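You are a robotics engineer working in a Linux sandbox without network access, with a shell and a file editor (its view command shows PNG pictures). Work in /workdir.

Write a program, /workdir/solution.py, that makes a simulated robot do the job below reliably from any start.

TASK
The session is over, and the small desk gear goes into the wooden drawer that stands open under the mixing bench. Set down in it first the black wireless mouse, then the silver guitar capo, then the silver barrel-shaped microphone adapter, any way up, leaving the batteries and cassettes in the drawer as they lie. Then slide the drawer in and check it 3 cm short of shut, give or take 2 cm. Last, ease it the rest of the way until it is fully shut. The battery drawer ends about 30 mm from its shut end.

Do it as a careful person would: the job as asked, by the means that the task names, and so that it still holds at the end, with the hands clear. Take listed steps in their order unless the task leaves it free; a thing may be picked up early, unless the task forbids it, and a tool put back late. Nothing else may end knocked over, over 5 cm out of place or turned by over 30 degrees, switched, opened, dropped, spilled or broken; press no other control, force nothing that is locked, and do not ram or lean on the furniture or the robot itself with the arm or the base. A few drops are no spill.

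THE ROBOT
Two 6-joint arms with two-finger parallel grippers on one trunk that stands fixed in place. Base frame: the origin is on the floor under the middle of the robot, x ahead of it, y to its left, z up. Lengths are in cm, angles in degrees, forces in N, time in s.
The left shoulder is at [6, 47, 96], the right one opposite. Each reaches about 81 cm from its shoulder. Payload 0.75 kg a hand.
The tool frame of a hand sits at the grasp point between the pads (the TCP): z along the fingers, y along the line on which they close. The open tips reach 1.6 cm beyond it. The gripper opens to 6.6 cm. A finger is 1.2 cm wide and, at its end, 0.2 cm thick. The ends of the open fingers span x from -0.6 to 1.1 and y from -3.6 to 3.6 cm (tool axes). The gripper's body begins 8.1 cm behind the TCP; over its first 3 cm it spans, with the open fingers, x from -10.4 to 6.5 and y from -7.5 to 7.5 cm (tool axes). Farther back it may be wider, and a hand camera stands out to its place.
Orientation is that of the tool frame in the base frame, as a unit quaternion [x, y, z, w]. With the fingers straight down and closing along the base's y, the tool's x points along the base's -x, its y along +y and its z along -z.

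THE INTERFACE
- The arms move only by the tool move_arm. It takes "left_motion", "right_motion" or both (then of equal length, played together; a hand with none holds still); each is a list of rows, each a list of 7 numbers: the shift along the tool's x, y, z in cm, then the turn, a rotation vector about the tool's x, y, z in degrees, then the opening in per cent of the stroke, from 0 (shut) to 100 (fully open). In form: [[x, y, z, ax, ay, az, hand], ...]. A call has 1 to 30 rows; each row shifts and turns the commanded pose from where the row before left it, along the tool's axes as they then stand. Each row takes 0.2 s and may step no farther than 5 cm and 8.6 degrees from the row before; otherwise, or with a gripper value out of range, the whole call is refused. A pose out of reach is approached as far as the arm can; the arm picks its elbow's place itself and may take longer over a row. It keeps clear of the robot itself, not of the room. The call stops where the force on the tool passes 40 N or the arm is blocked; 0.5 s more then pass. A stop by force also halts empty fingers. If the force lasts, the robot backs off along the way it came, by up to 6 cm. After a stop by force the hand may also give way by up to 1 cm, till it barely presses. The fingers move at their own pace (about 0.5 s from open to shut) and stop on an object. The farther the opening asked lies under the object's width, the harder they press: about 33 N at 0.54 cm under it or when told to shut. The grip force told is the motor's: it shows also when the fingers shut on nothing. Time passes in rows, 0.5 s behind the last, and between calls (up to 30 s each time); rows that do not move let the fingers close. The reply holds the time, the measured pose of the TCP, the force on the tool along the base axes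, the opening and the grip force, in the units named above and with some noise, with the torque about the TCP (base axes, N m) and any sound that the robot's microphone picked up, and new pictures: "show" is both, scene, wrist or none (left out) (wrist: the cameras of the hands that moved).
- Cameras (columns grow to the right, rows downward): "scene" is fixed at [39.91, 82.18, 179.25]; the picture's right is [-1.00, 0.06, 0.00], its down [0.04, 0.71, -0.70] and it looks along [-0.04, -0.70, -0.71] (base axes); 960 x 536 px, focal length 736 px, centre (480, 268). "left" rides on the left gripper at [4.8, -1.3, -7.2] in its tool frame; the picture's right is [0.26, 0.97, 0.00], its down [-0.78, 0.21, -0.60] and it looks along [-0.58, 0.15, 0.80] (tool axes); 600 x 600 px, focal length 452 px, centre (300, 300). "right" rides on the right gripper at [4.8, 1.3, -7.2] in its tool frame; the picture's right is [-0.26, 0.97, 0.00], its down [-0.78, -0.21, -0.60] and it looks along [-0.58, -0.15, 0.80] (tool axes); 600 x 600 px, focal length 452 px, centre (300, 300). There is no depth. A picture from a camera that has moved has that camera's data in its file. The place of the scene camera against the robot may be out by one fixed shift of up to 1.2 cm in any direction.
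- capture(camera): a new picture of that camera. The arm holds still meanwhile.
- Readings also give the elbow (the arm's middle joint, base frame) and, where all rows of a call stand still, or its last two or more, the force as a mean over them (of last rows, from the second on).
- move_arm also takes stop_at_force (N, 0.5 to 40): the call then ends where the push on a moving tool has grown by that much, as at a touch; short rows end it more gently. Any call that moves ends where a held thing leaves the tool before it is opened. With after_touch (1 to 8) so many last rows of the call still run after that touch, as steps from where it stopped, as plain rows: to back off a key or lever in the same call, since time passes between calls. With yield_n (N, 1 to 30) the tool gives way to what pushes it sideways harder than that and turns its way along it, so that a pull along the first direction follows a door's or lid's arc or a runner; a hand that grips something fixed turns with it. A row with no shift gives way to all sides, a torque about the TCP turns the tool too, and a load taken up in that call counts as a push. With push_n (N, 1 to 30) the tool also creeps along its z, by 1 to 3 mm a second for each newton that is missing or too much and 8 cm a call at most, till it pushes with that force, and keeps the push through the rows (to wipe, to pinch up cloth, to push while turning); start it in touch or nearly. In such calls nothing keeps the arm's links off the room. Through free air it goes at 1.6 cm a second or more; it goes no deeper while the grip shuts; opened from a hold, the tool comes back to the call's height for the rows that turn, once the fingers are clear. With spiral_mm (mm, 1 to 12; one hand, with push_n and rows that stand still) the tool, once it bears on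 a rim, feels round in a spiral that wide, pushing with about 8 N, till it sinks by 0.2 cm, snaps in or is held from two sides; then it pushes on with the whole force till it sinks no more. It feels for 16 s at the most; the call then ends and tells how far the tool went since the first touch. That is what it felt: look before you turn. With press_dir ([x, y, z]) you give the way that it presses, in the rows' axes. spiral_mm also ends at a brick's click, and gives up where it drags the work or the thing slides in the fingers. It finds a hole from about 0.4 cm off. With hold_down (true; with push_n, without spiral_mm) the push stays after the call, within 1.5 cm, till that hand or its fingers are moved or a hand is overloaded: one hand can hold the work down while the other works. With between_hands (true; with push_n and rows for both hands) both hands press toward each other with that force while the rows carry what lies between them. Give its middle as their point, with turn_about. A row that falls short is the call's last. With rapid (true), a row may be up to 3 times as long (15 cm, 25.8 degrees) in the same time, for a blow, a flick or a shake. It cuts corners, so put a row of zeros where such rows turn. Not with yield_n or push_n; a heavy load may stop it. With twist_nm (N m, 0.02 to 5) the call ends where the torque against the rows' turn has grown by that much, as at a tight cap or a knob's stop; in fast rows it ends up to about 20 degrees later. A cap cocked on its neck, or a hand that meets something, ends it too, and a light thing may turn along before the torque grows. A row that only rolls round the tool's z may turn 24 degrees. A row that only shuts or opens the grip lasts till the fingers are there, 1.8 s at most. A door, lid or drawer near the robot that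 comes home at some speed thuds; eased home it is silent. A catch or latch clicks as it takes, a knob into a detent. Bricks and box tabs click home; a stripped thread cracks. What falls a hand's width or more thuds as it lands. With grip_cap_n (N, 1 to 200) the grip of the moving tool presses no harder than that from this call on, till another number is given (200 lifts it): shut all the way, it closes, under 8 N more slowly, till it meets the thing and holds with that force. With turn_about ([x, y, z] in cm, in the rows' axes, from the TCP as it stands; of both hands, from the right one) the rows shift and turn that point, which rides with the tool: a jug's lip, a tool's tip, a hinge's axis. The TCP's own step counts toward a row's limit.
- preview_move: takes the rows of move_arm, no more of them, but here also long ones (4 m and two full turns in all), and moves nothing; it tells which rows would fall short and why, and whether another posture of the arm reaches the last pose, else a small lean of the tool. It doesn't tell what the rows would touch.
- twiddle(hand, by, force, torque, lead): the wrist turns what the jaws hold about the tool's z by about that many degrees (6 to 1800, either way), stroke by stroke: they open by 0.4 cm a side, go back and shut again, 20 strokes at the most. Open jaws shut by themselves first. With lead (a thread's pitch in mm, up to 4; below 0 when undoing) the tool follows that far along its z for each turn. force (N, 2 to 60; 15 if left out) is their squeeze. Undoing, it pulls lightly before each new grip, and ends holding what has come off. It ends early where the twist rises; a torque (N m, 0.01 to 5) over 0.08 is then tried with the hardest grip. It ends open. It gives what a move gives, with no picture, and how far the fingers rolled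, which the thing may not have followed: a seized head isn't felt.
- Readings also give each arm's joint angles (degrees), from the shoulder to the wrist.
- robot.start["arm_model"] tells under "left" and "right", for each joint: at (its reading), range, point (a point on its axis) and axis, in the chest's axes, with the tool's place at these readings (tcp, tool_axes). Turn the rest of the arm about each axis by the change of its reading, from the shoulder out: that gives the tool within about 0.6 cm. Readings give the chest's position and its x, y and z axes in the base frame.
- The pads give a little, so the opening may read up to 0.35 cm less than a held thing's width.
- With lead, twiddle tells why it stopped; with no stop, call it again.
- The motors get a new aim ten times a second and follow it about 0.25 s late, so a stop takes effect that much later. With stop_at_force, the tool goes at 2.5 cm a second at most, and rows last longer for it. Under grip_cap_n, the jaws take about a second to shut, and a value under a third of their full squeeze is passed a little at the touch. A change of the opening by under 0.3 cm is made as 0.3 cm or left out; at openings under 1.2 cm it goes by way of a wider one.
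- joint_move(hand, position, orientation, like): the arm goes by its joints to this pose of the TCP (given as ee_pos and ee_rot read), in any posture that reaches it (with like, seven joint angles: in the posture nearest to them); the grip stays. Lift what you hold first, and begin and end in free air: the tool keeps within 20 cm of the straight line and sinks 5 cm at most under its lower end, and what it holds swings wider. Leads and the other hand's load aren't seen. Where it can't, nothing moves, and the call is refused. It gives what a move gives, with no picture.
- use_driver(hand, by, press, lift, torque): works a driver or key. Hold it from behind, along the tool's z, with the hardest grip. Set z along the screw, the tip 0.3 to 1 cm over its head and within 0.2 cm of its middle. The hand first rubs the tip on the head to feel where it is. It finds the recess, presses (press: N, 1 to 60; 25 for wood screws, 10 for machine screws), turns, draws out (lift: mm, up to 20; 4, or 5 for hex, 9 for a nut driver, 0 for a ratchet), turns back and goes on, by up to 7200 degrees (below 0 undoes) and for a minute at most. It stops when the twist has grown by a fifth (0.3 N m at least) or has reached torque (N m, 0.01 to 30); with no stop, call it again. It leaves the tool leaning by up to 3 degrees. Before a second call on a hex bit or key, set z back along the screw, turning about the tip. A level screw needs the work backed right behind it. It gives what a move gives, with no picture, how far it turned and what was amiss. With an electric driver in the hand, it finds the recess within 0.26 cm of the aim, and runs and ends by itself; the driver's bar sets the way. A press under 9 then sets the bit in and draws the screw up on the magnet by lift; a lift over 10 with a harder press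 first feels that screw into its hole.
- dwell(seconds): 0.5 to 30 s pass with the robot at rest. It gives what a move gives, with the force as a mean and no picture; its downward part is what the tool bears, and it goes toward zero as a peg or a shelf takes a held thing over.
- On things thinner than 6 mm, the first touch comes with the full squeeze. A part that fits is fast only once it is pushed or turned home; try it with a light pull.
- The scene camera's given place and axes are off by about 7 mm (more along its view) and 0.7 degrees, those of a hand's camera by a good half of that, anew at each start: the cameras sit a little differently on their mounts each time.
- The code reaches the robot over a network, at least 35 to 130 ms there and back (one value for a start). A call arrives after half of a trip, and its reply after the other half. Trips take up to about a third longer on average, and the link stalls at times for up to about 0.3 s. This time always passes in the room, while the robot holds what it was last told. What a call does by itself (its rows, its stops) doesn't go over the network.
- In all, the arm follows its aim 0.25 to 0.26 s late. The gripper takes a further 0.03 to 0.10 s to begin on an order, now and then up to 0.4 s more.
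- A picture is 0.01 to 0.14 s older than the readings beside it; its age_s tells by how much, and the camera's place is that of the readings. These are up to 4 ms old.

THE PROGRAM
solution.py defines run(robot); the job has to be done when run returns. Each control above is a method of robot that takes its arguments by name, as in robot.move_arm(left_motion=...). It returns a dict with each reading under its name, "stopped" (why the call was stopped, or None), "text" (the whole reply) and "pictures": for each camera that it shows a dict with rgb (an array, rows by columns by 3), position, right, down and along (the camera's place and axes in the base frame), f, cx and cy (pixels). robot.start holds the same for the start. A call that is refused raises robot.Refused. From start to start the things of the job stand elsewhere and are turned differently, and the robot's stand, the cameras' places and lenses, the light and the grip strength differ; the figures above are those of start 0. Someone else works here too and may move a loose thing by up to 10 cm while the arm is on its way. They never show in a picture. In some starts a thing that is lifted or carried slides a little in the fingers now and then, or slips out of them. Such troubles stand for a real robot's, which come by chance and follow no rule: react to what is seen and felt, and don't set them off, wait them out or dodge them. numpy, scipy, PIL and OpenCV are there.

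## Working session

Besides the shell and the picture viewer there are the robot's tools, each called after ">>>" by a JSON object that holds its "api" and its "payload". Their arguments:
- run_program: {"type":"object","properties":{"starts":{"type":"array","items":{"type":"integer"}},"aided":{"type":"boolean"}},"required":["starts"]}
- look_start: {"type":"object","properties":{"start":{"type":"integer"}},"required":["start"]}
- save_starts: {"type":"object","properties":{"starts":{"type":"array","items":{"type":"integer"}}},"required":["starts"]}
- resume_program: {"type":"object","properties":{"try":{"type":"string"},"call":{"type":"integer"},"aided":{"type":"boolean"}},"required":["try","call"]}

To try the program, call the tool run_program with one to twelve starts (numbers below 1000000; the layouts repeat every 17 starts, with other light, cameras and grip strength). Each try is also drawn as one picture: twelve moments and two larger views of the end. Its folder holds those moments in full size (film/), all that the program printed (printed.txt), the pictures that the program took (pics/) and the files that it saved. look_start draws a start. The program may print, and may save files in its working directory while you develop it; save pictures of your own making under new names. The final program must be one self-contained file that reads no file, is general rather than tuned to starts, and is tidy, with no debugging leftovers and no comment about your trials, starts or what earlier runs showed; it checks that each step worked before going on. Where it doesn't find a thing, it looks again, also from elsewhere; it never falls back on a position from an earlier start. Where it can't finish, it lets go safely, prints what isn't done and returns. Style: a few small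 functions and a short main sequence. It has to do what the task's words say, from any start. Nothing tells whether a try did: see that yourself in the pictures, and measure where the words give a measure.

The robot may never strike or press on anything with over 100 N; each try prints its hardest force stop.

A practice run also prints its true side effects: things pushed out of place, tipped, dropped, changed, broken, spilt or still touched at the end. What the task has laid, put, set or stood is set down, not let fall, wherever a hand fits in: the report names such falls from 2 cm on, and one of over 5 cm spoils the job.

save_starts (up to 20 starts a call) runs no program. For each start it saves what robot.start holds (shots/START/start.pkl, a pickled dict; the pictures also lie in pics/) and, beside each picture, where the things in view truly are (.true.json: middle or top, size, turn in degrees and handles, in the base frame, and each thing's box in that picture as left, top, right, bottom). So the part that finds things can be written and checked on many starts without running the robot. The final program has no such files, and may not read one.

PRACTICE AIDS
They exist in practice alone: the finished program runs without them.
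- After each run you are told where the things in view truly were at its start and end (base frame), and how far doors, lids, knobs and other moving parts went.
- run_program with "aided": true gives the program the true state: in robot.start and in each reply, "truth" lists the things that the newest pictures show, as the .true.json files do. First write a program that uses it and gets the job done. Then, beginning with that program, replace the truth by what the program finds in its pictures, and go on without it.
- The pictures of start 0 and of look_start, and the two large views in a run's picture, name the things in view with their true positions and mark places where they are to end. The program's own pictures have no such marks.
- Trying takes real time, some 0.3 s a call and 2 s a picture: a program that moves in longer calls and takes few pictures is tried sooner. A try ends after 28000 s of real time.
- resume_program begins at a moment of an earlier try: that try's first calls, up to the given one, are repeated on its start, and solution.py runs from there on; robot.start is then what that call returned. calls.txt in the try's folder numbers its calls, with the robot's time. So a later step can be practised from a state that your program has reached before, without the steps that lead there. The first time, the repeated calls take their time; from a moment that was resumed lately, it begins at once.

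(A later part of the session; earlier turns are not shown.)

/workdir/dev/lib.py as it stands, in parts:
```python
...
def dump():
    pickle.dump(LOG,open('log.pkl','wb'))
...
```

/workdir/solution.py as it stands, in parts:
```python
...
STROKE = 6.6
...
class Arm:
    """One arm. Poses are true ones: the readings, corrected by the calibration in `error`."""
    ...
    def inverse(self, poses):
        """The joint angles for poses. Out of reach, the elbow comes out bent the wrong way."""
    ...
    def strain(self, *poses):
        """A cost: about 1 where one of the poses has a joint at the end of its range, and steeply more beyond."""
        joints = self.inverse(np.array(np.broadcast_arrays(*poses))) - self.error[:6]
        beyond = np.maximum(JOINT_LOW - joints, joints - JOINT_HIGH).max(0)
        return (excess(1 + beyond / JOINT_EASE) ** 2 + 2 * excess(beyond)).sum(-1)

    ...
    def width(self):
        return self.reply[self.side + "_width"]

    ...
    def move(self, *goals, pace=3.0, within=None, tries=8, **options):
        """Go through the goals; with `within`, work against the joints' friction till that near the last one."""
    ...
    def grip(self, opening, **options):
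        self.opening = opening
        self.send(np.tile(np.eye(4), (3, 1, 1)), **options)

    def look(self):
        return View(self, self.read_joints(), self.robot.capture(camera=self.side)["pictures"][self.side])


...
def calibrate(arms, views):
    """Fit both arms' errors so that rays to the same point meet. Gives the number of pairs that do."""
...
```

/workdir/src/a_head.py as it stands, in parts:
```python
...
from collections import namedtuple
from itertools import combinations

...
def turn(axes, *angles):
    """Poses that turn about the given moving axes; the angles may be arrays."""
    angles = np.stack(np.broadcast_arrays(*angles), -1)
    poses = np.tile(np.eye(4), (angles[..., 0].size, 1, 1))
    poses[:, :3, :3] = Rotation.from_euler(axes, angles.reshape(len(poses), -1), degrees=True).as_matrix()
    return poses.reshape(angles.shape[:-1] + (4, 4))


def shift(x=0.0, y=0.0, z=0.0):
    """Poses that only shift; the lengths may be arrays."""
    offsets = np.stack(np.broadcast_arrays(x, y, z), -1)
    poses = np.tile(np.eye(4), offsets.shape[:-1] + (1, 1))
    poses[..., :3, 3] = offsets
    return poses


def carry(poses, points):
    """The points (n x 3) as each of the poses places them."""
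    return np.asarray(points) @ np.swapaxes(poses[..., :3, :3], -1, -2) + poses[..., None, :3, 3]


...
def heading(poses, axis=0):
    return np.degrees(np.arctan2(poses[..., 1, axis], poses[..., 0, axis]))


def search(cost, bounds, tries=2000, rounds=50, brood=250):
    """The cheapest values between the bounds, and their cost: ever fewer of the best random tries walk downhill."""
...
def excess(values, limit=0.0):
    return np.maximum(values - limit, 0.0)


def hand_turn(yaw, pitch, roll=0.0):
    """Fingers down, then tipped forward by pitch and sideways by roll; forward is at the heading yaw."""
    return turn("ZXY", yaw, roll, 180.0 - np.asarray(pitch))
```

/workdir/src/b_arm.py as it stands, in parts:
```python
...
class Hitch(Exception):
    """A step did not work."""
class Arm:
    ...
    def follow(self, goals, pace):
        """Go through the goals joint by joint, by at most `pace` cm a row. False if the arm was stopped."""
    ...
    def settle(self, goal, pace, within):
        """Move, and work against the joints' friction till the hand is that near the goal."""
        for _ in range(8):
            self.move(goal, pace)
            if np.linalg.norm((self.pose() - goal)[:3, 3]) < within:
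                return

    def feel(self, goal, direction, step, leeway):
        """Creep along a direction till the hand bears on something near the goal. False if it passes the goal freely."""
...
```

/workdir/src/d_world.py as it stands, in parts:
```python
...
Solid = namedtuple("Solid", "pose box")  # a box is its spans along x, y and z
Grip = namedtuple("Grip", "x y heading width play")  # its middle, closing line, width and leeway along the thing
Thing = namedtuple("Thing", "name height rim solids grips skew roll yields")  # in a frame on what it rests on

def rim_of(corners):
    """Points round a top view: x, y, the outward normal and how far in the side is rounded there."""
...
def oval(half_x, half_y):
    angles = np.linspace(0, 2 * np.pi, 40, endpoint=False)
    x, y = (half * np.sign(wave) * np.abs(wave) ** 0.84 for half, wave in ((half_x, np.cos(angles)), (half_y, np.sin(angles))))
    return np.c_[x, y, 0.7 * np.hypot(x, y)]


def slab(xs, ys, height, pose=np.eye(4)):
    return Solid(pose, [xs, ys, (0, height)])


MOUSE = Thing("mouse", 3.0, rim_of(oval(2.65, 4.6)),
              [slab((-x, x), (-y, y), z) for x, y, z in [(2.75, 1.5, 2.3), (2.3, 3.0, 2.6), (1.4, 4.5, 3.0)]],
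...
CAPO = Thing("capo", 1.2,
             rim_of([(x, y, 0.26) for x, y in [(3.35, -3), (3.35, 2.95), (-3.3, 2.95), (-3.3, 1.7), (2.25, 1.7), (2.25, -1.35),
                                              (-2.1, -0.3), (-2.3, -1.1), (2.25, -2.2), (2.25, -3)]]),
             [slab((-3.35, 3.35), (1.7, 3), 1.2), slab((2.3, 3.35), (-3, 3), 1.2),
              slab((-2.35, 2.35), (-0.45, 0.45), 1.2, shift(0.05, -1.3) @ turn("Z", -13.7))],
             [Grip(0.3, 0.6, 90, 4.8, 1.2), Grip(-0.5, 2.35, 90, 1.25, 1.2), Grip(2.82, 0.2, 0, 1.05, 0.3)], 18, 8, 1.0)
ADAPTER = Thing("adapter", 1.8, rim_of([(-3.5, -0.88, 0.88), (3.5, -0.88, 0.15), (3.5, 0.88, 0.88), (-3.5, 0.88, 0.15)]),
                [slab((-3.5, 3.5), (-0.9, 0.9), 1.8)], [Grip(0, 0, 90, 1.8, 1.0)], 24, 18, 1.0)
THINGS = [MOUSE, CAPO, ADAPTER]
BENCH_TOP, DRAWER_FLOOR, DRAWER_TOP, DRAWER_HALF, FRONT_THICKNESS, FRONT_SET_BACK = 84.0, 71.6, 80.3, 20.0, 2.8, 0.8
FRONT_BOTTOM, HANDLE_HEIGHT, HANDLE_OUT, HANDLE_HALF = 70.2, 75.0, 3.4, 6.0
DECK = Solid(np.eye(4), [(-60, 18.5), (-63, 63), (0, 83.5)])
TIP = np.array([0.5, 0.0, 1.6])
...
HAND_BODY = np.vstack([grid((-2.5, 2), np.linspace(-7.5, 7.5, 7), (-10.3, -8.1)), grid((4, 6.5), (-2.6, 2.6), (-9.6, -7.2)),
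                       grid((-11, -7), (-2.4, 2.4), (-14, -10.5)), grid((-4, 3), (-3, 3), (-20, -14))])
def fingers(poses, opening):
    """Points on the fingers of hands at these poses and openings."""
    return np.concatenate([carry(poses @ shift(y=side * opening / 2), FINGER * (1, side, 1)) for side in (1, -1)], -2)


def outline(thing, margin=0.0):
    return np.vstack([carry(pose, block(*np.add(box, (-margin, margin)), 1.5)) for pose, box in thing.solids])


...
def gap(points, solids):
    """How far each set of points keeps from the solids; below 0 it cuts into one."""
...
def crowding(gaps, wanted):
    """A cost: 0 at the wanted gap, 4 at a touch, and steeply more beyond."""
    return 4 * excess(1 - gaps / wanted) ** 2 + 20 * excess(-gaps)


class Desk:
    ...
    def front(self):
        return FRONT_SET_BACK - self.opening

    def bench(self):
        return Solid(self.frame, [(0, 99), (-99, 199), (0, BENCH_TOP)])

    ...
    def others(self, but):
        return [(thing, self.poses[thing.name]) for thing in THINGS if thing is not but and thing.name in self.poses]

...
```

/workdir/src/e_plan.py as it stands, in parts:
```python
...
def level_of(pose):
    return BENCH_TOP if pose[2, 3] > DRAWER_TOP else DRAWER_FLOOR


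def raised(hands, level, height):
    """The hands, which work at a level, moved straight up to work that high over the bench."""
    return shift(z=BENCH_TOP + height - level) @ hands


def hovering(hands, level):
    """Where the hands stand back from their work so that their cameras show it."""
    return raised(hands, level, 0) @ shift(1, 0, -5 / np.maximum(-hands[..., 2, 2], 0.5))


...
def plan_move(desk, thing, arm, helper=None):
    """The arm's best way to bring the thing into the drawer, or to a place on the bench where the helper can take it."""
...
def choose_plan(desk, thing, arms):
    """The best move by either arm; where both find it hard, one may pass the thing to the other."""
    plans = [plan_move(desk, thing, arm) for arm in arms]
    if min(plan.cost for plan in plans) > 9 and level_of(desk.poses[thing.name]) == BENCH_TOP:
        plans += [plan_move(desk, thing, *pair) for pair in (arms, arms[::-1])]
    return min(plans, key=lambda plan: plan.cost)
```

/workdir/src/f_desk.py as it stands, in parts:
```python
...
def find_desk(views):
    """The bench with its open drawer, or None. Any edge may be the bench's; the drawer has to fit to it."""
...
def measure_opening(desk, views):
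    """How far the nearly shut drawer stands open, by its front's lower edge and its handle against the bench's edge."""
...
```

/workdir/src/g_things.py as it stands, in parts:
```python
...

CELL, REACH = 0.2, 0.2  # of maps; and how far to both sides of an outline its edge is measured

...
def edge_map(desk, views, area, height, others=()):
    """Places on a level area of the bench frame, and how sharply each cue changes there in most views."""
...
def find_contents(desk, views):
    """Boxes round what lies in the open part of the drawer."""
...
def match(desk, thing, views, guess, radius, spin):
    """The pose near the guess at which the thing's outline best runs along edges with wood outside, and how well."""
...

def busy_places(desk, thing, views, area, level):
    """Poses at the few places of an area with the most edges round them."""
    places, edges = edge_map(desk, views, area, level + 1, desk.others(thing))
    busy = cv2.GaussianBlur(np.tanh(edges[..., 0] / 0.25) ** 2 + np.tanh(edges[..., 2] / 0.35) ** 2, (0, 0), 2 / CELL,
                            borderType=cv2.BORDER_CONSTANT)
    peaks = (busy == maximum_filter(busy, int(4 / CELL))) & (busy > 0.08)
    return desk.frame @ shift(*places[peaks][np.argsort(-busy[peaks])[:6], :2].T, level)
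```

```bash
cd /workdir && python - <<'E'
s=open('src/g_things.py').read()
s=s[:s.index('def busy_places')]+'''def busy_places(desk, thing, views, area, level):
    """Poses at the few places of an area that have the most edges round them, and nothing else that is known."""
    places, edges = edge_map(desk, views, area, level + 1, desk.others(thing))
    edges[gap(carry(desk.frame, places)[..., None, :], desk.contents) < 0.3] = 0
    busy = cv2.GaussianBlur(np.tanh(edges[..., 0] / 0.25) ** 2 + np.tanh(edges[..., 2] / 0.35) ** 2, (0, 0), 2 / CELL,
                            borderType=cv2.BORDER_CONSTANT)
    peaks = (busy == maximum_filter(busy, int(4 / CELL))) & (busy > 0.15)
    return [desk.frame @ shift(x, y, level) for x, y, _ in places[peaks][np.argsort(-busy[peaks])[:4]]]


def find_thing(desk, thing, views):
    """Note where the views show the thing, on the bench or in the drawer. False if they don't."""
    floor = [(desk.front() + FRONT_THICKNESS + 0.5, 0), (0.5 - DRAWER_HALF, DRAWER_HALF - 0.5)]
    guesses = busy_places(desk, thing, views, WORK_AREA, BENCH_TOP) + busy_places(desk, thing, views, floor, DRAWER_FLOOR)
    sides = [np.eye(4), np.diag([1, -1, 1, 1])] if thing is CAPO else [np.eye(4)]
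    found = [match(desk, thing, views, guess @ side, 3.5, 180) for guess in guesses for side in sides]
    found = [(pose, score) for pose, score in found if score > thing.likeness]
    if found:
        last = desk.poses.get(thing.name)
        pose, _ = max(found, key=lambda f: f[1] - (0 if last is None else 0.01 * min(np.linalg.norm((f[0] - last)[:3, 3]), 15)))
        desk.poses[thing.name] = shift(z=level_of(pose) - pose[2, 3]) @ pose
    return bool(found)
'''
s=s.replace("CELL, REACH =","WORK_AREA = [(1.2, 25), (-33, 42)]\nCELL, REACH =")
open('src/g_things.py','w').write(s)
s=open('src/d_world.py').read()
s=s.replace('"name height rim solids grips skew roll yields")','"name height rim likeness solids grips skew roll yields")')
s=s.replace("rim_of(oval(2.65, 4.6)),","rim_of(oval(2.65, 4.6)), 0.55,").replace("(2.25, -2.2), (2.25, -3)]]),","(2.25, -2.2), (2.25, -3)]]), 0.55,").replace("(-3.5, 0.88, 0.15)]),","(-3.5, 0.88, 0.15)]), 0.45,")
open('src/d_world.py','w').write(s)
E
cat > src/h_look.py <<'E'


# ---------------------------------------------------------------- looking

SURVEY = [(38, 46, 106, 5, 12, 0), (48, 34, 102, -10, 22, 10), (28, 26, 110, -10, -5, 0), (48, 32, 102, -80, 15, 0),
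          (36, 20, 112, -45, 15, -15), (26, 10, 108, -15, 8, 12), (44, 14, 104, -25, 28, 10), (40, 24, 102, 40, 10, 10)]
STANDPOINTS = [shift(), shift(-3, 0, 5), shift(-7, 0, 1)]
CLEAR = BENCH_TOP + 7


def park(arm):
    home = shift(30, 50 * arm.sign, 108) @ hand_turn(0, 5)
    if np.linalg.norm((arm.pose() - home)[:3, 3]) > 4:
        arm.move(home, above=CLEAR + 5)


def survey(arms, standpoint):
    """Each hand in turn looks over the place in front of the robot from several sides."""
    views = []
    for arm in arms:
        park(arm)
    for arm in arms:
        arm.grip(STROKE)
        for x, y, z, yaw, pitch, roll in SURVEY:
            arm.move(standpoint @ shift(x, arm.sign * y, z) @ hand_turn(arm.sign * yaw, pitch, arm.sign * roll))
            views.append(arm.look())
        park(arm)
    return views


def vantage(arm, target, aside):
    """A hand pose whose camera looks down on the target, turned aside from the arm's own direction."""
    yaw = np.degrees(np.arctan2(*(target - arm.shoulder)[1::-1])) + aside

    def poses(values):
        return shift(*target) @ hand_turn(*(values + (yaw, -20, 0)).T) @ shift(7.5, -2 * arm.sign, -14)

    def cost(values):
        return arm.strain(poses(values)) + ((values / (30, 30, 20)) ** 2).sum(1)

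    return poses(search(cost, [(-60, 60), (-5, 65), (-25, 25)], 500, 12, 100)[0])


def look_at(arm, target):
    """Two views of a place, from its two sides."""
    views = []
    arm.opening = STROKE
    for aside in (-35, 35):
        arm.move(vantage(arm, np.maximum(target, (-np.inf, -np.inf, DRAWER_TOP)), aside), above=CLEAR)
        views.append(arm.look())
    return views


def explore(arms):
    """Calibrate the arms; find the bench, the drawer, what it holds and the three things."""
    views = []
    for standpoint in STANDPOINTS:
        views += survey(arms, standpoint)
        calibrate(arms, views[-2 * len(SURVEY):])
        desk = find_desk(views)
        if desk:
            desk.contents = find_contents(desk, views)
            if all(find_thing(desk, thing, views) for thing in THINGS):
                return desk
    raise Hitch("the drawer or one of the things is not to be seen")


def locate(arms, desk, thing, arm):
    """Find the thing anew: first with this arm where it last was, then everywhere."""
    return (find_thing(desk, thing, look_at(arm, desk.poses[thing.name][:3, 3]))
            or any(find_thing(desk, thing, survey(arms, standpoint)) for standpoint in STANDPOINTS[:2]))
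E
cat > src/i_stow.py <<'E'


# ---------------------------------------------------------------- stowing

DOWN = np.array([0.0, 0.0, -1.0])


def lower(arm, hand, level):
    """From above, bring the hand straight down until it or its load rests on the level."""
    arm.settle(raised(hand, level, 2), 1.5, 0.25)
    if level < BENCH_TOP:
        arm.move(shift(z=7) @ hand, 1.5)
        arm.settle(shift(z=2) @ hand, 1.0, 0.25)
    if arm.feel(hand, DOWN, 0.4, 1.1):
        arm.move(shift(z=0.8) @ arm.pose())


def rise(arm, level, pace):
    """Straight up from a level, till the hand and its load are over the bench."""
    start = arm.pose()
    lowest = carry(start, np.vstack([fingers(np.eye(4), arm.opening), *arm.load]))[:, 2].min()
    for height in np.arange(BENCH_TOP + CARRY_HEIGHT - lowest, 0.5, -7)[::-1]:
        arm.move(shift(z=height) @ start, pace)


def pick(desk, thing, plan, wary):
    """Take the thing; when wary, first make sure from close by that it still lies there."""
    arm, pose = plan.arm, desk.poses[thing.name]
    level = level_of(pose)
    arm.opening = plan.opening
    arm.move(hovering(plan.grasp, level), above=BENCH_TOP + CARRY_HEIGHT + 1)
    arm.settle(hovering(plan.grasp, level), 1.5, 0.5)
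    if wary and level == BENCH_TOP and match(desk, thing, [arm.look()], pose, 1.2, 10)[1] < thing.likeness - 0.05:
        raise Hitch("it no longer seems to lie there")
    lower(arm, plan.grasp, level)
    arm.grip(0)
    if abs(arm.width() - plan.width) > 0.7:
        arm.grip(plan.opening)
        raise Hitch("the fingers did not close on it properly")
    arm.load = [carry(plan.held, outline(thing))]
    rise(arm, level, 1.0)


def put(desk, arm, hand, level):
    """Carry the load over the bench for as long as the arm can, set it down with the hand at this pose, and rise."""
    above = raised(hand, level, CARRY_HEIGHT)
    if level < BENCH_TOP:
        behind = 4 - (np.linalg.inv(desk.frame) @ hand)[0, 3]
        ways = shift(*np.outer(desk.frame[:3, 0], np.arange(0, behind))) @ above
        arm.move(ways[arm.strain(ways) < arm.strain(above) + 0.5][-1], 2.0, BENCH_TOP + CARRY_HEIGHT - 0.5)
    arm.move(above, 2.0, BENCH_TOP + CARRY_HEIGHT - 0.5)
    lower(arm, hand, level)
    arm.grip(arm.width() + 1.2)
    rise(arm, level, 1.5)


def transfer(desk, thing, plan, wary):
    """Carry out a plan, and note where the thing is then to be expected. False if something came between."""
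    arm, level, taken = plan.arm, level_of(desk.poses[thing.name]), False
    try:
        pick(desk, thing, plan, wary)
        put(desk, arm, plan.release, BENCH_TOP if plan.helper else DRAWER_FLOOR)
    except Hitch as hitch:
        print(f"{thing.name}: {hitch}")
        if arm.load:
            put(desk, arm, plan.grasp, level)
        elif arm.opening == 0:
            under = arm.pose() @ plan.held
            height = BENCH_TOP if (np.linalg.inv(desk.frame) @ under)[0, 3] > 0 else DRAWER_FLOOR
            desk.poses[thing.name] = shift(*under[:2, 3], height) @ turn("Z", heading(under))
        rise(arm, level, 1.5)
        return False
    lying = plan.release @ plan.held
    desk.poses[thing.name] = shift(*lying[:2, 3], level_of(lying)) @ turn("Z", heading(lying))
    return True


def stow(arms, desk, thing):
    """Set the thing down in the drawer, trying again where it was moved, missed or lost on the way."""
    missed_at = None
    for _ in range(10):
        plan = choose_plan(desk, thing, arms)
        arm, planned_for = plan.arm, desk.poses[thing.name]
        park(arms[1 - arms.index(arm)])
        if not locate(arms, desk, thing, arm):
            raise Hitch("it is not to be seen")
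        pose = desk.poses[thing.name]
        if np.linalg.norm((pose - planned_for)[:3, 3]) > 3:
            continue
        plan = plan_move(desk, thing, arm, plan.helper)
        if plan.cost > (40 if level_of(pose) == BENCH_TOP else 15):
            if level_of(pose) == DRAWER_FLOOR:
                return print(f"{thing.name}: it fell into the drawer, and stays where the fingers cannot get at it")
            raise Hitch("the fingers cannot get at it")
        wary = missed_at is None or np.linalg.norm((pose - missed_at)[:3, 3]) > 1.5
        if not transfer(desk, thing, plan, wary):
            missed_at = pose
        elif not plan.helper:
            locate(arms, desk, thing, arm)
            if level_of(desk.poses[thing.name]) == DRAWER_FLOOR:
                return
    raise Hitch("it could not be brought into the drawer")
E
cat > src/j_shut.py <<'E'


# ---------------------------------------------------------------- the drawer

CHECK_AT = 3.0


class Push:
    """A way for one hand to slide the drawer in, with its shut fingertips on the front beside the handle."""

    def __init__(self, desk, arm):
        self.desk, self.arm, self.length = desk, arm, desk.opening
        self.values, self.cost = search(self.costs, [(-18, 18), (74, 78), (-60, 60), (5, 70), (-60, 60), (20, 70)], 1000, 25)

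    def hands(self, openings, values=None):
        """The hand's poses at these openings: it turns from a first yaw and pitch to a last as it goes."""
        side, height, *angles = (self.values if values is None else values).T
        share = np.clip(np.divide(openings, self.length), 0, 1)
        yaw, pitch = (last + share * (first - last) for first, last in zip(angles[:2], angles[2:]))
        return self.desk.frame @ shift(FRONT_SET_BACK - openings, side, height) @ hand_turn(yaw, pitch) @ shift(z=-TIP[2])

    def costs(self, values):
        frame, openings = self.desk.frame, np.linspace(self.length + 2.5, -0.5, 5)
        hands = self.hands(openings[:, None], values)
        cost = (((values - (0, 76.5, 0, 45, 0, 55)) / (20, 2, 60, 40, 40, 20)) ** 2).sum(1)
        cost += self.arm.strain(*hands, shift(z=12) @ hands[0]) + (excess(90 - self.arm.inverse(hands)[..., 2].min(0)) / 20) ** 2
        for hand, face in zip(hands, FRONT_SET_BACK - np.minimum(openings, self.length)):
            body = carry(hand, HAND_BODY)
            top = Solid(frame, [(0, 99), (-99, 199), (BENCH_TOP - 3, BENCH_TOP)])
            handle = slab((face - HANDLE_OUT - 0.6, face), (-HANDLE_HALF - 1, HANDLE_HALF + 1), HANDLE_HEIGHT + 1, frame)
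            cost += crowding(gap(np.concatenate([fingers(hand, 0.0), body], 1), [DECK, top, handle]), 2.0)
            cost += crowding(gap(body, [slab((face, 9), (-24, 24), DRAWER_TOP, frame)]), 2.0)
        return cost

    def reached(self):
        """The opening at which the front would touch the fingertips."""
        return FRONT_SET_BACK - carry(np.linalg.inv(self.desk.frame), fingers(self.arm.pose(), 0.0))[:, 0].max()

    def approach(self):
        start = self.hands(self.desk.opening + 2.5)
        self.arm.opening = 0.0
        self.arm.move(shift(z=12) @ start, above=CLEAR - 3)
        self.arm.settle(start, 1.5, 0.3)

    def slide(self, opening, pace):
        """Push steadily till the fingertips have come to an opening."""
        for _ in range(8):
            if self.reached() > opening + 0.25:
                self.arm.follow(self.hands(np.arange(opening, self.reached() - 0.1, pace)[::-1]), 1.0)

    def withdraw(self):
        """Draw back, and measure from above how far the drawer stands open."""
        self.arm.move(self.hands(self.reached() + 4), 1.5)
        self.arm.move(shift(z=10) @ self.arm.pose())
        self.desk.opening = measure_opening(self.desk, look_at(self.arm, carry(self.desk.frame, [(-3, 0, DRAWER_TOP)])[0]))


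def check_drawer(desk, push):
    """Slide the drawer in and halt it short of shut."""
    aim = CHECK_AT
    for _ in range(3):
        push.approach()
        push.slide(aim + 3, 0.5)
        push.slide(aim, 0.25)
        felt = push.reached()
        push.withdraw()
        seen, desk.opening = desk.opening, max(desk.opening, felt)
        if seen < CHECK_AT + 1.5 and felt < CHECK_AT + 1.5:
            return print(f"drawer: halted {seen:.1f} cm short of shut")
        aim = max(aim - 1, CHECK_AT - 1.2)
    raise Hitch(f"it stands {desk.opening:.1f} cm open")


def shut_drawer(desk, push):
    """Ease the drawer in until it bears on its end."""
    for _ in range(3):
        push.approach()
        push.slide(1.8, 0.25)
        home = push.arm.feel(push.hands(0.0), desk.frame[:3, 0], 0.15, 1.3)
        push.withdraw()
        if home and desk.opening < 0.5:
            return print("drawer: shut")
    raise Hitch(f"it stands {desk.opening:.1f} cm open")


# ---------------------------------------------------------------- the job


def run(robot):
    arms = [Arm(robot, "left"), Arm(robot, "right")]
    to_do = [f"setting the {thing.name} down in the drawer" for thing in THINGS] + ["checking the drawer", "shutting it"]
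    try:
        desk = explore(arms)
        for thing in THINGS:
            stow(arms, desk, thing)
            to_do.pop(0)
        push = min((Push(desk, arm) for arm in arms), key=lambda push: push.cost)
        park(arms[1 - arms.index(push.arm)])
        for step in (check_drawer, shut_drawer):
            step(desk, push)
            to_do.pop(0)
    except (Hitch, robot.Refused) as hitch:
        print(f"Stopped: {hitch}. Not done: {', '.join(to_do)}.")
    for arm in arms:
        with suppress(Hitch, robot.Refused):
            park(arm)
E
sed -i 's/^from itertools import combinations/from contextlib import suppress\nfrom itertools import combinations/' src/a_head.py
cat > dev/trace.py <<'E'


# ======== development tracing
import pickle, time, sys, traceback
np.set_printoptions(precision=2, suppress=True, linewidth=170)
_LOG = []; _OUT = open('out.txt', 'w'); _T = [0.0]; _N = [0]; _print = print
def say(*a):
    _print('%3d %5.0f' % (_N[0], _T[0]), *a, file=_OUT, flush=True); _LOG.append(('say', ' '.join(map(str, a)), None))
def print(*a):
    _print(*a); say('PRINT', *a)
class Rec:
    def __init__(self, robot):
        self.r, self.start, self.Refused = robot, robot.start, robot.Refused
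        _LOG.append(('start', {}, dict(robot.start)))
    def __getattr__(self, name):
        def call(**kw):
            reply = getattr(self.r, name)(**kw); _N[0] += 1; _T[0] = reply.get('t', _T[0])
            _LOG.append((name, kw, dict(reply)))
            t = reply.get('text', '').lower()
            if any(w in t for w in ('sound', 'heard', 'thud', 'click')): say('   TEXT', reply['text'][-200:])
            if reply.get('stopped'):
                side = 'left' if 'left_motion' in kw else 'right'
                say('   STOP', reply['stopped'][:90], 'bend', reply[side + '_joint angles'][3])
            return reply
        return call
def _ypr(P):
    a = Rotation.from_matrix(P[:3, :3] @ np.diag([-1, 1, -1])).as_euler('ZXY', degrees=True); return np.array([a[0], -a[2], a[1]]).round()
def _p(P): return '(%.1f %.1f %.1f %.0f%s)' % (*P[:3, 3], heading(P), ' flipped' if np.linalg.det(P) < 0 else '')
def _wrap(owner, name, before=None, after=None):
    f = owner[name] if isinstance(owner, dict) else getattr(owner, name)
    def g(*a, **k):
        if before: before(*a, **k)
        r = f(*a, **k)
        if after: after(r, *a, **k)
        return r
    owner.__setitem__(name, g) if isinstance(owner, dict) else setattr(owner, name, g)
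_G = globals(); _M = []
_wrap(_G, 'survey', lambda *a: say('look survey'))
_wrap(_G, 'look_at', lambda arm, t: say('look at', t))
_wrap(_G, 'calibrate', None, lambda r, arms, v: (say('pairs', r, arms[0].error, arms[1].error), np.save('cal.npy', [a.error for a in arms])))
_wrap(_G, 'find_desk', None, lambda d, v: d and (say('desk', _p(d.frame), d.opening.round(1)), pickle.dump((d.frame, d.opening), open('desk.pkl', 'wb'))))
_wrap(_G, 'find_contents', None, lambda r, *a: say('contents', [np.ravel(b[:2]) for p, b in r]))
_wrap(_G, 'match', None, lambda r, d, th, v, g, rad, spin: _M.append(r) if rad > 2 else say(' hover match %.2f' % r[1], _p(r[0])))
_wrap(_G, 'find_thing', lambda *a: _M.clear(), lambda r, d, th, v: (say('find', th.name, r and _p(d.poses[th.name]), '|', *['%.2f%s' % (s, _p(p)) for p, s in sorted(_M, key=lambda m: -m[1])[:3]]), _LOG.append(('found', th.name, dict(d.poses)))))
_wrap(_G, 'transfer', lambda d, th, p, wary: (say('transfer', th.name, p.arm.side, 'relay' if p.helper else '', 'cost %.1f' % p.cost, _ypr(p.grasp), 'w %.1f %.1f' % (p.width, p.opening), '->', _p(p.release @ p.held), _ypr(p.release), 'wary' if wary else ''), say('look hover', th.name)))
_wrap(Arm, 'feel', None, lambda r, a, goal, d, *x: say(' feel', r, (a.pose() - goal)[:3, 3], np.array(a.reply[a.side + '_wrist_force']), 'w', a.width()))
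_wrap(Arm, 'grip', None, lambda r, a, o: o == 0 and say(' width', a.width(), a.reply[a.side + '_grip_force']))
_wrap(Push, '__init__', None, lambda r, p, d, a: say('push', a.side, '%.1f' % p.cost, p.values))
_wrap(Push, 'slide', None, lambda r, p, o, pace: say(' slide', o, 'reached %.2f' % p.reached()))
_wrap(_G, 'measure_opening', None, lambda r, *a: say(' seen %.1f' % r))
_run = run
def run(robot):
    try:
        _run(Rec(robot))
    except Exception:
        say(traceback.format_exc()); raise
    finally:
        say('end'); pickle.dump(_LOG, open('log.pkl', 'wb'))
E
cat > dev/build.sh <<'E'
#!/bin/sh
cd /workdir; cat src/[a-y]_*.py > dev/final.py
if [ "$1" = final ]; then cp dev/final.py solution.py; else cat dev/final.py dev/trace.py > solution.py; fi
python -m pyflakes dev/final.py 2>/dev/null; wc -l solution.py
E
chmod +x dev/build.sh; dev/build.sh; cat dev/t3.py | head -50
```

```text
1045 solution.py
exec(open('/workdir/dev/env.py').read())
def s0(cost,bounds): return search0(cost,bounds)
search0=search
def mk(tries,rounds,n,keep,mask,cauchy,cross,s1=0.25,s2=0.01):
    def f(cost,bounds):
        low,high=np.transpose(bounds).astype(float)
        values=RANDOM.uniform(low,high,(tries,len(low))); costs=cost(values)
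        for spread in np.geomspace(s1,s2,rounds):
            best=np.argsort(costs)[:int(keep*spread)+3]
            steps=(RANDOM.standard_cauchy((n,len(low)))*0.5 if cauchy else RANDOM.normal(size=(n,len(low))))*spread*(RANDOM.random((n,len(low)))<mask)
            par=values[RANDOM.choice(best,n)]
            if cross: par=par+cross*(values[RANDOM.choice(best,n)]-values[RANDOM.choice(best,n)])*(RANDOM.random((n,1))<0.5)
            new=np.clip(par+steps*(high-low),low,high)
            values,costs=np.r_[values[best],new],np.r_[costs[best],cost(new)]
        return values[costs.argmin()],costs.min()
    return f
def isl(tries,rounds,n,kids,mask,s1=0.2,s2=0.01):
    def f(cost,bounds):
        low,high=np.transpose(bounds).astype(float)
        values=RANDOM.uniform(low,high,(tries,len(low))); costs=cost(values)
        for spread,count in zip(np.geomspace(s1,s2,rounds),np.geomspace(n,2,rounds).astype(int)):
            best=np.argsort(costs)[:count]; values,costs=values[best],costs[best]
            shape=(kids//count,count,len(low))
            new=np.clip(values+RANDOM.normal(0,spread,shape)*(RANDOM.random(shape)<mask)*(high-low),low,high)
            new=np.r_[values[None],new]; c=np.r_[costs[None],cost(new[1:].reshape(-1,len(low))).reshape(shape[:2])]
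            values,costs=new[c.argmin(0),np.arange(count)],c.min(0)
        return values[costs.argmin()],costs.min()
    return f
V={'base':mk(3000,25,250,200,.4,0,0),'cauchy':mk(2000,50,250,200,.3,1,0),'cross':mk(2000,50,250,200,.3,1,.6),'isl':isl(2000,50,80,250,.35),'isl2':isl(2000,50,120,250,.35,0.15,0.02)}
cases=[(0,MOUSE,0,0),(7,MOUSE,0,1),(12,MOUSE,0,1),(12,CAPO,1,0),(15,ADAPTER,1,0),(11,ADAPTER,1,0),(5,CAPO,1,0)]
for name in sys.argv[1:]:
    search=V[name]; t0=time.time(); out=[]
    for s,th,a,rel in cases:
        d,T,_=load(s)
        class R: start=d
        arms=[Arm(R,x) for x in('left','right')]; desk=true_desk(T)
        out.append([plan_move(desk,th,arms[a],arms[1-a] if rel else None).cost for k in range(3)])
    print(name,'%.1fs'%((time.time()-t0)/21),*np.sort(out))
```

```bash
cd /workdir && ls && ls src dev runs && wc -l src/*.py && cat dev/build.sh dev/trace.py
```

```text
dev
out.txt
pics
runs
shots
solution.py
src
start0
dev:
aided.py
build.sh
cal.py
crop.py
env.py
exp1.py
exp2.py
exp3.py
f1.py
final.py
fit1.py
fit2.py
lay.py
lib.py
logs.py
m0_.png
m1.png
m1_.png
m2.png
m3.png
m4.png
m_adapter.png
m_capo.png
m_mouse.png
mask.png
mont.py
o1.txt
o2.txt
o3.txt
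o4.txt
p1.py
p2.py
p3.py
p4.py
pnp.py
pnp0.py
q1.py
q10.py
q11.py
q12.py
q13.py
q14.py
q2.py
q3.py
q4.py
q5.py
q6.py
q7.py
q8.py
q9.py
reach.py
sfm.py
summ.py
t1.py
t2.py
t3.py
trace.py
truth.py
v1.py
v2.py
v3.py
v4.py
v5.py
v6.py

runs:
002_start0
003_start3
003_start4
004_start3
004_start4
005_start0
005_start5
006_start1
006_start12
006_start15
006_start2
006_start3
006_start4
006_start7
006_start9
007_start1
008_start1
009_start1

src:
a_head.py
b_arm.py
c_cal.py
d_world.py
e_plan.py
f_desk.py
g_things.py
h_look.py
i_stow.py
j_shut.py
   79 src/a_head.py
  135 src/b_arm.py
  102 src/c_cal.py
  117 src/d_world.py
   89 src/e_plan.py
   81 src/f_desk.py
  105 src/g_things.py
   71 src/h_look.py
  102 src/i_stow.py
  106 src/j_shut.py
  987 total
#!/bin/sh
cd /workdir; cat src/[a-y]_*.py > dev/final.py
if [ "$1" = final ]; then cp dev/final.py solution.py; else cat dev/final.py dev/trace.py > solution.py; fi
python -m pyflakes dev/final.py 2>/dev/null; wc -l solution.py


# ======== development tracing
import pickle, time, sys, traceback
np.set_printoptions(precision=2, suppress=True, linewidth=170)
_LOG = []; _OUT = open('out.txt', 'w'); _T = [0.0]; _N = [0]; _print = print
def say(*a):
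    _print('%3d %5.0f' % (_N[0], _T[0]), *a, file=_OUT, flush=True); _LOG.append(('say', ' '.join(map(str, a)), None))
def print(*a):
    _print(*a); say('PRINT', *a)
class Rec:
    def __init__(self, robot):
        self.r, self.start, self.Refused = robot, robot.start, robot.Refused
        _LOG.append(('start', {}, dict(robot.start)))
    def __getattr__(self, name):
        def call(**kw):
            reply = getattr(self.r, name)(**kw); _N[0] += 1; _T[0] = reply.get('t', _T[0])
            _LOG.append((name, kw, dict(reply)))
            t = reply.get('text', '').lower()
            if any(w in t for w in ('sound', 'heard', 'thud', 'click')): say('   TEXT', reply['text'][-200:])
            if reply.get('stopped'):
                side = 'left' if 'left_motion' in kw else 'right'
                say('   STOP', reply['stopped'][:90], 'bend', reply[side + '_joint angles'][3])
            return reply
        return call
def _ypr(P):
    a = Rotation.from_matrix(P[:3, :3] @ np.diag([-1, 1, -1])).as_euler('ZXY', degrees=True); return np.array([a[0], -a[2], a[1]]).round()
def _p(P): return '(%.1f %.1f %.1f %.0f%s)' % (*P[:3, 3], heading(P), ' flipped' if np.linalg.det(P) < 0 else '')
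def _wrap(owner, name, before=None, after=None):
    f = owner[name] if isinstance(owner, dict) else getattr(owner, name)
    def g(*a, **k):
        if before: before(*a, **k)
        r = f(*a, **k)
        if after: after(r, *a, **k)
        return r
    owner.__setitem__(name, g) if isinstance(owner, dict) else setattr(owner, name, g)
_G = globals(); _M = []
_wrap(_G, 'survey', lambda *a: say('look survey'))
_wrap(_G, 'look_at', lambda arm, t: say('look at', t))
_wrap(_G, 'calibrate', None, lambda r, arms, v: (say('pairs', r, arms[0].error, arms[1].error), np.save('cal.npy', [a.error for a in arms])))
_wrap(_G, 'find_desk', None, lambda d, v: d and (say('desk', _p(d.frame), d.opening.round(1)), pickle.dump((d.frame, d.opening), open('desk.pkl', 'wb'))))
_wrap(_G, 'find_contents', None, lambda r, *a: say('contents', [np.ravel(b[:2]) for p, b in r]))
_wrap(_G, 'match', None, lambda r, d, th, v, g, rad, spin: _M.append(r) if rad > 2 else say(' hover match %.2f' % r[1], _p(r[0])))
_wrap(_G, 'find_thing', lambda *a: _M.clear(), lambda r, d, th, v: (say('find', th.name, r and _p(d.poses[th.name]), '|', *['%.2f%s' % (s, _p(p)) for p, s in sorted(_M, key=lambda m: -m[1])[:3]]), _LOG.append(('found', th.name, dict(d.poses)))))
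_wrap(_G, 'transfer', lambda d, th, p, wary: (say('transfer', th.name, p.arm.side, 'relay' if p.helper else '', 'cost %.1f' % p.cost, _ypr(p.grasp), 'w %.1f %.1f' % (p.width, p.opening), '->', _p(p.release @ p.held), _ypr(p.release), 'wary' if wary else ''), say('look hover', th.name)))
_wrap(Arm, 'feel', None, lambda r, a, goal, d, *x: say(' feel', r, (a.pose() - goal)[:3, 3], np.array(a.reply[a.side + '_wrist_force']), 'w', a.width()))
_wrap(Arm, 'grip', None, lambda r, a, o: o == 0 and say(' width', a.width(), a.reply[a.side + '_grip_force']))
_wrap(Push, '__init__', None, lambda r, p, d, a: say('push', a.side, '%.1f' % p.cost, p.values))
_wrap(Push, 'slide', None, lambda r, p, o, pace: say(' slide', o, 'reached %.2f' % p.reached()))
_wrap(_G, 'measure_opening', None, lambda r, *a: say(' seen %.1f' % r))
_run = run
def run(robot):
    try:
        _run(Rec(robot))
    except Exception:
        say(traceback.format_exc()); raise
    finally:
        say('end'); pickle.dump(_LOG, open('log.pkl', 'wb'))
```

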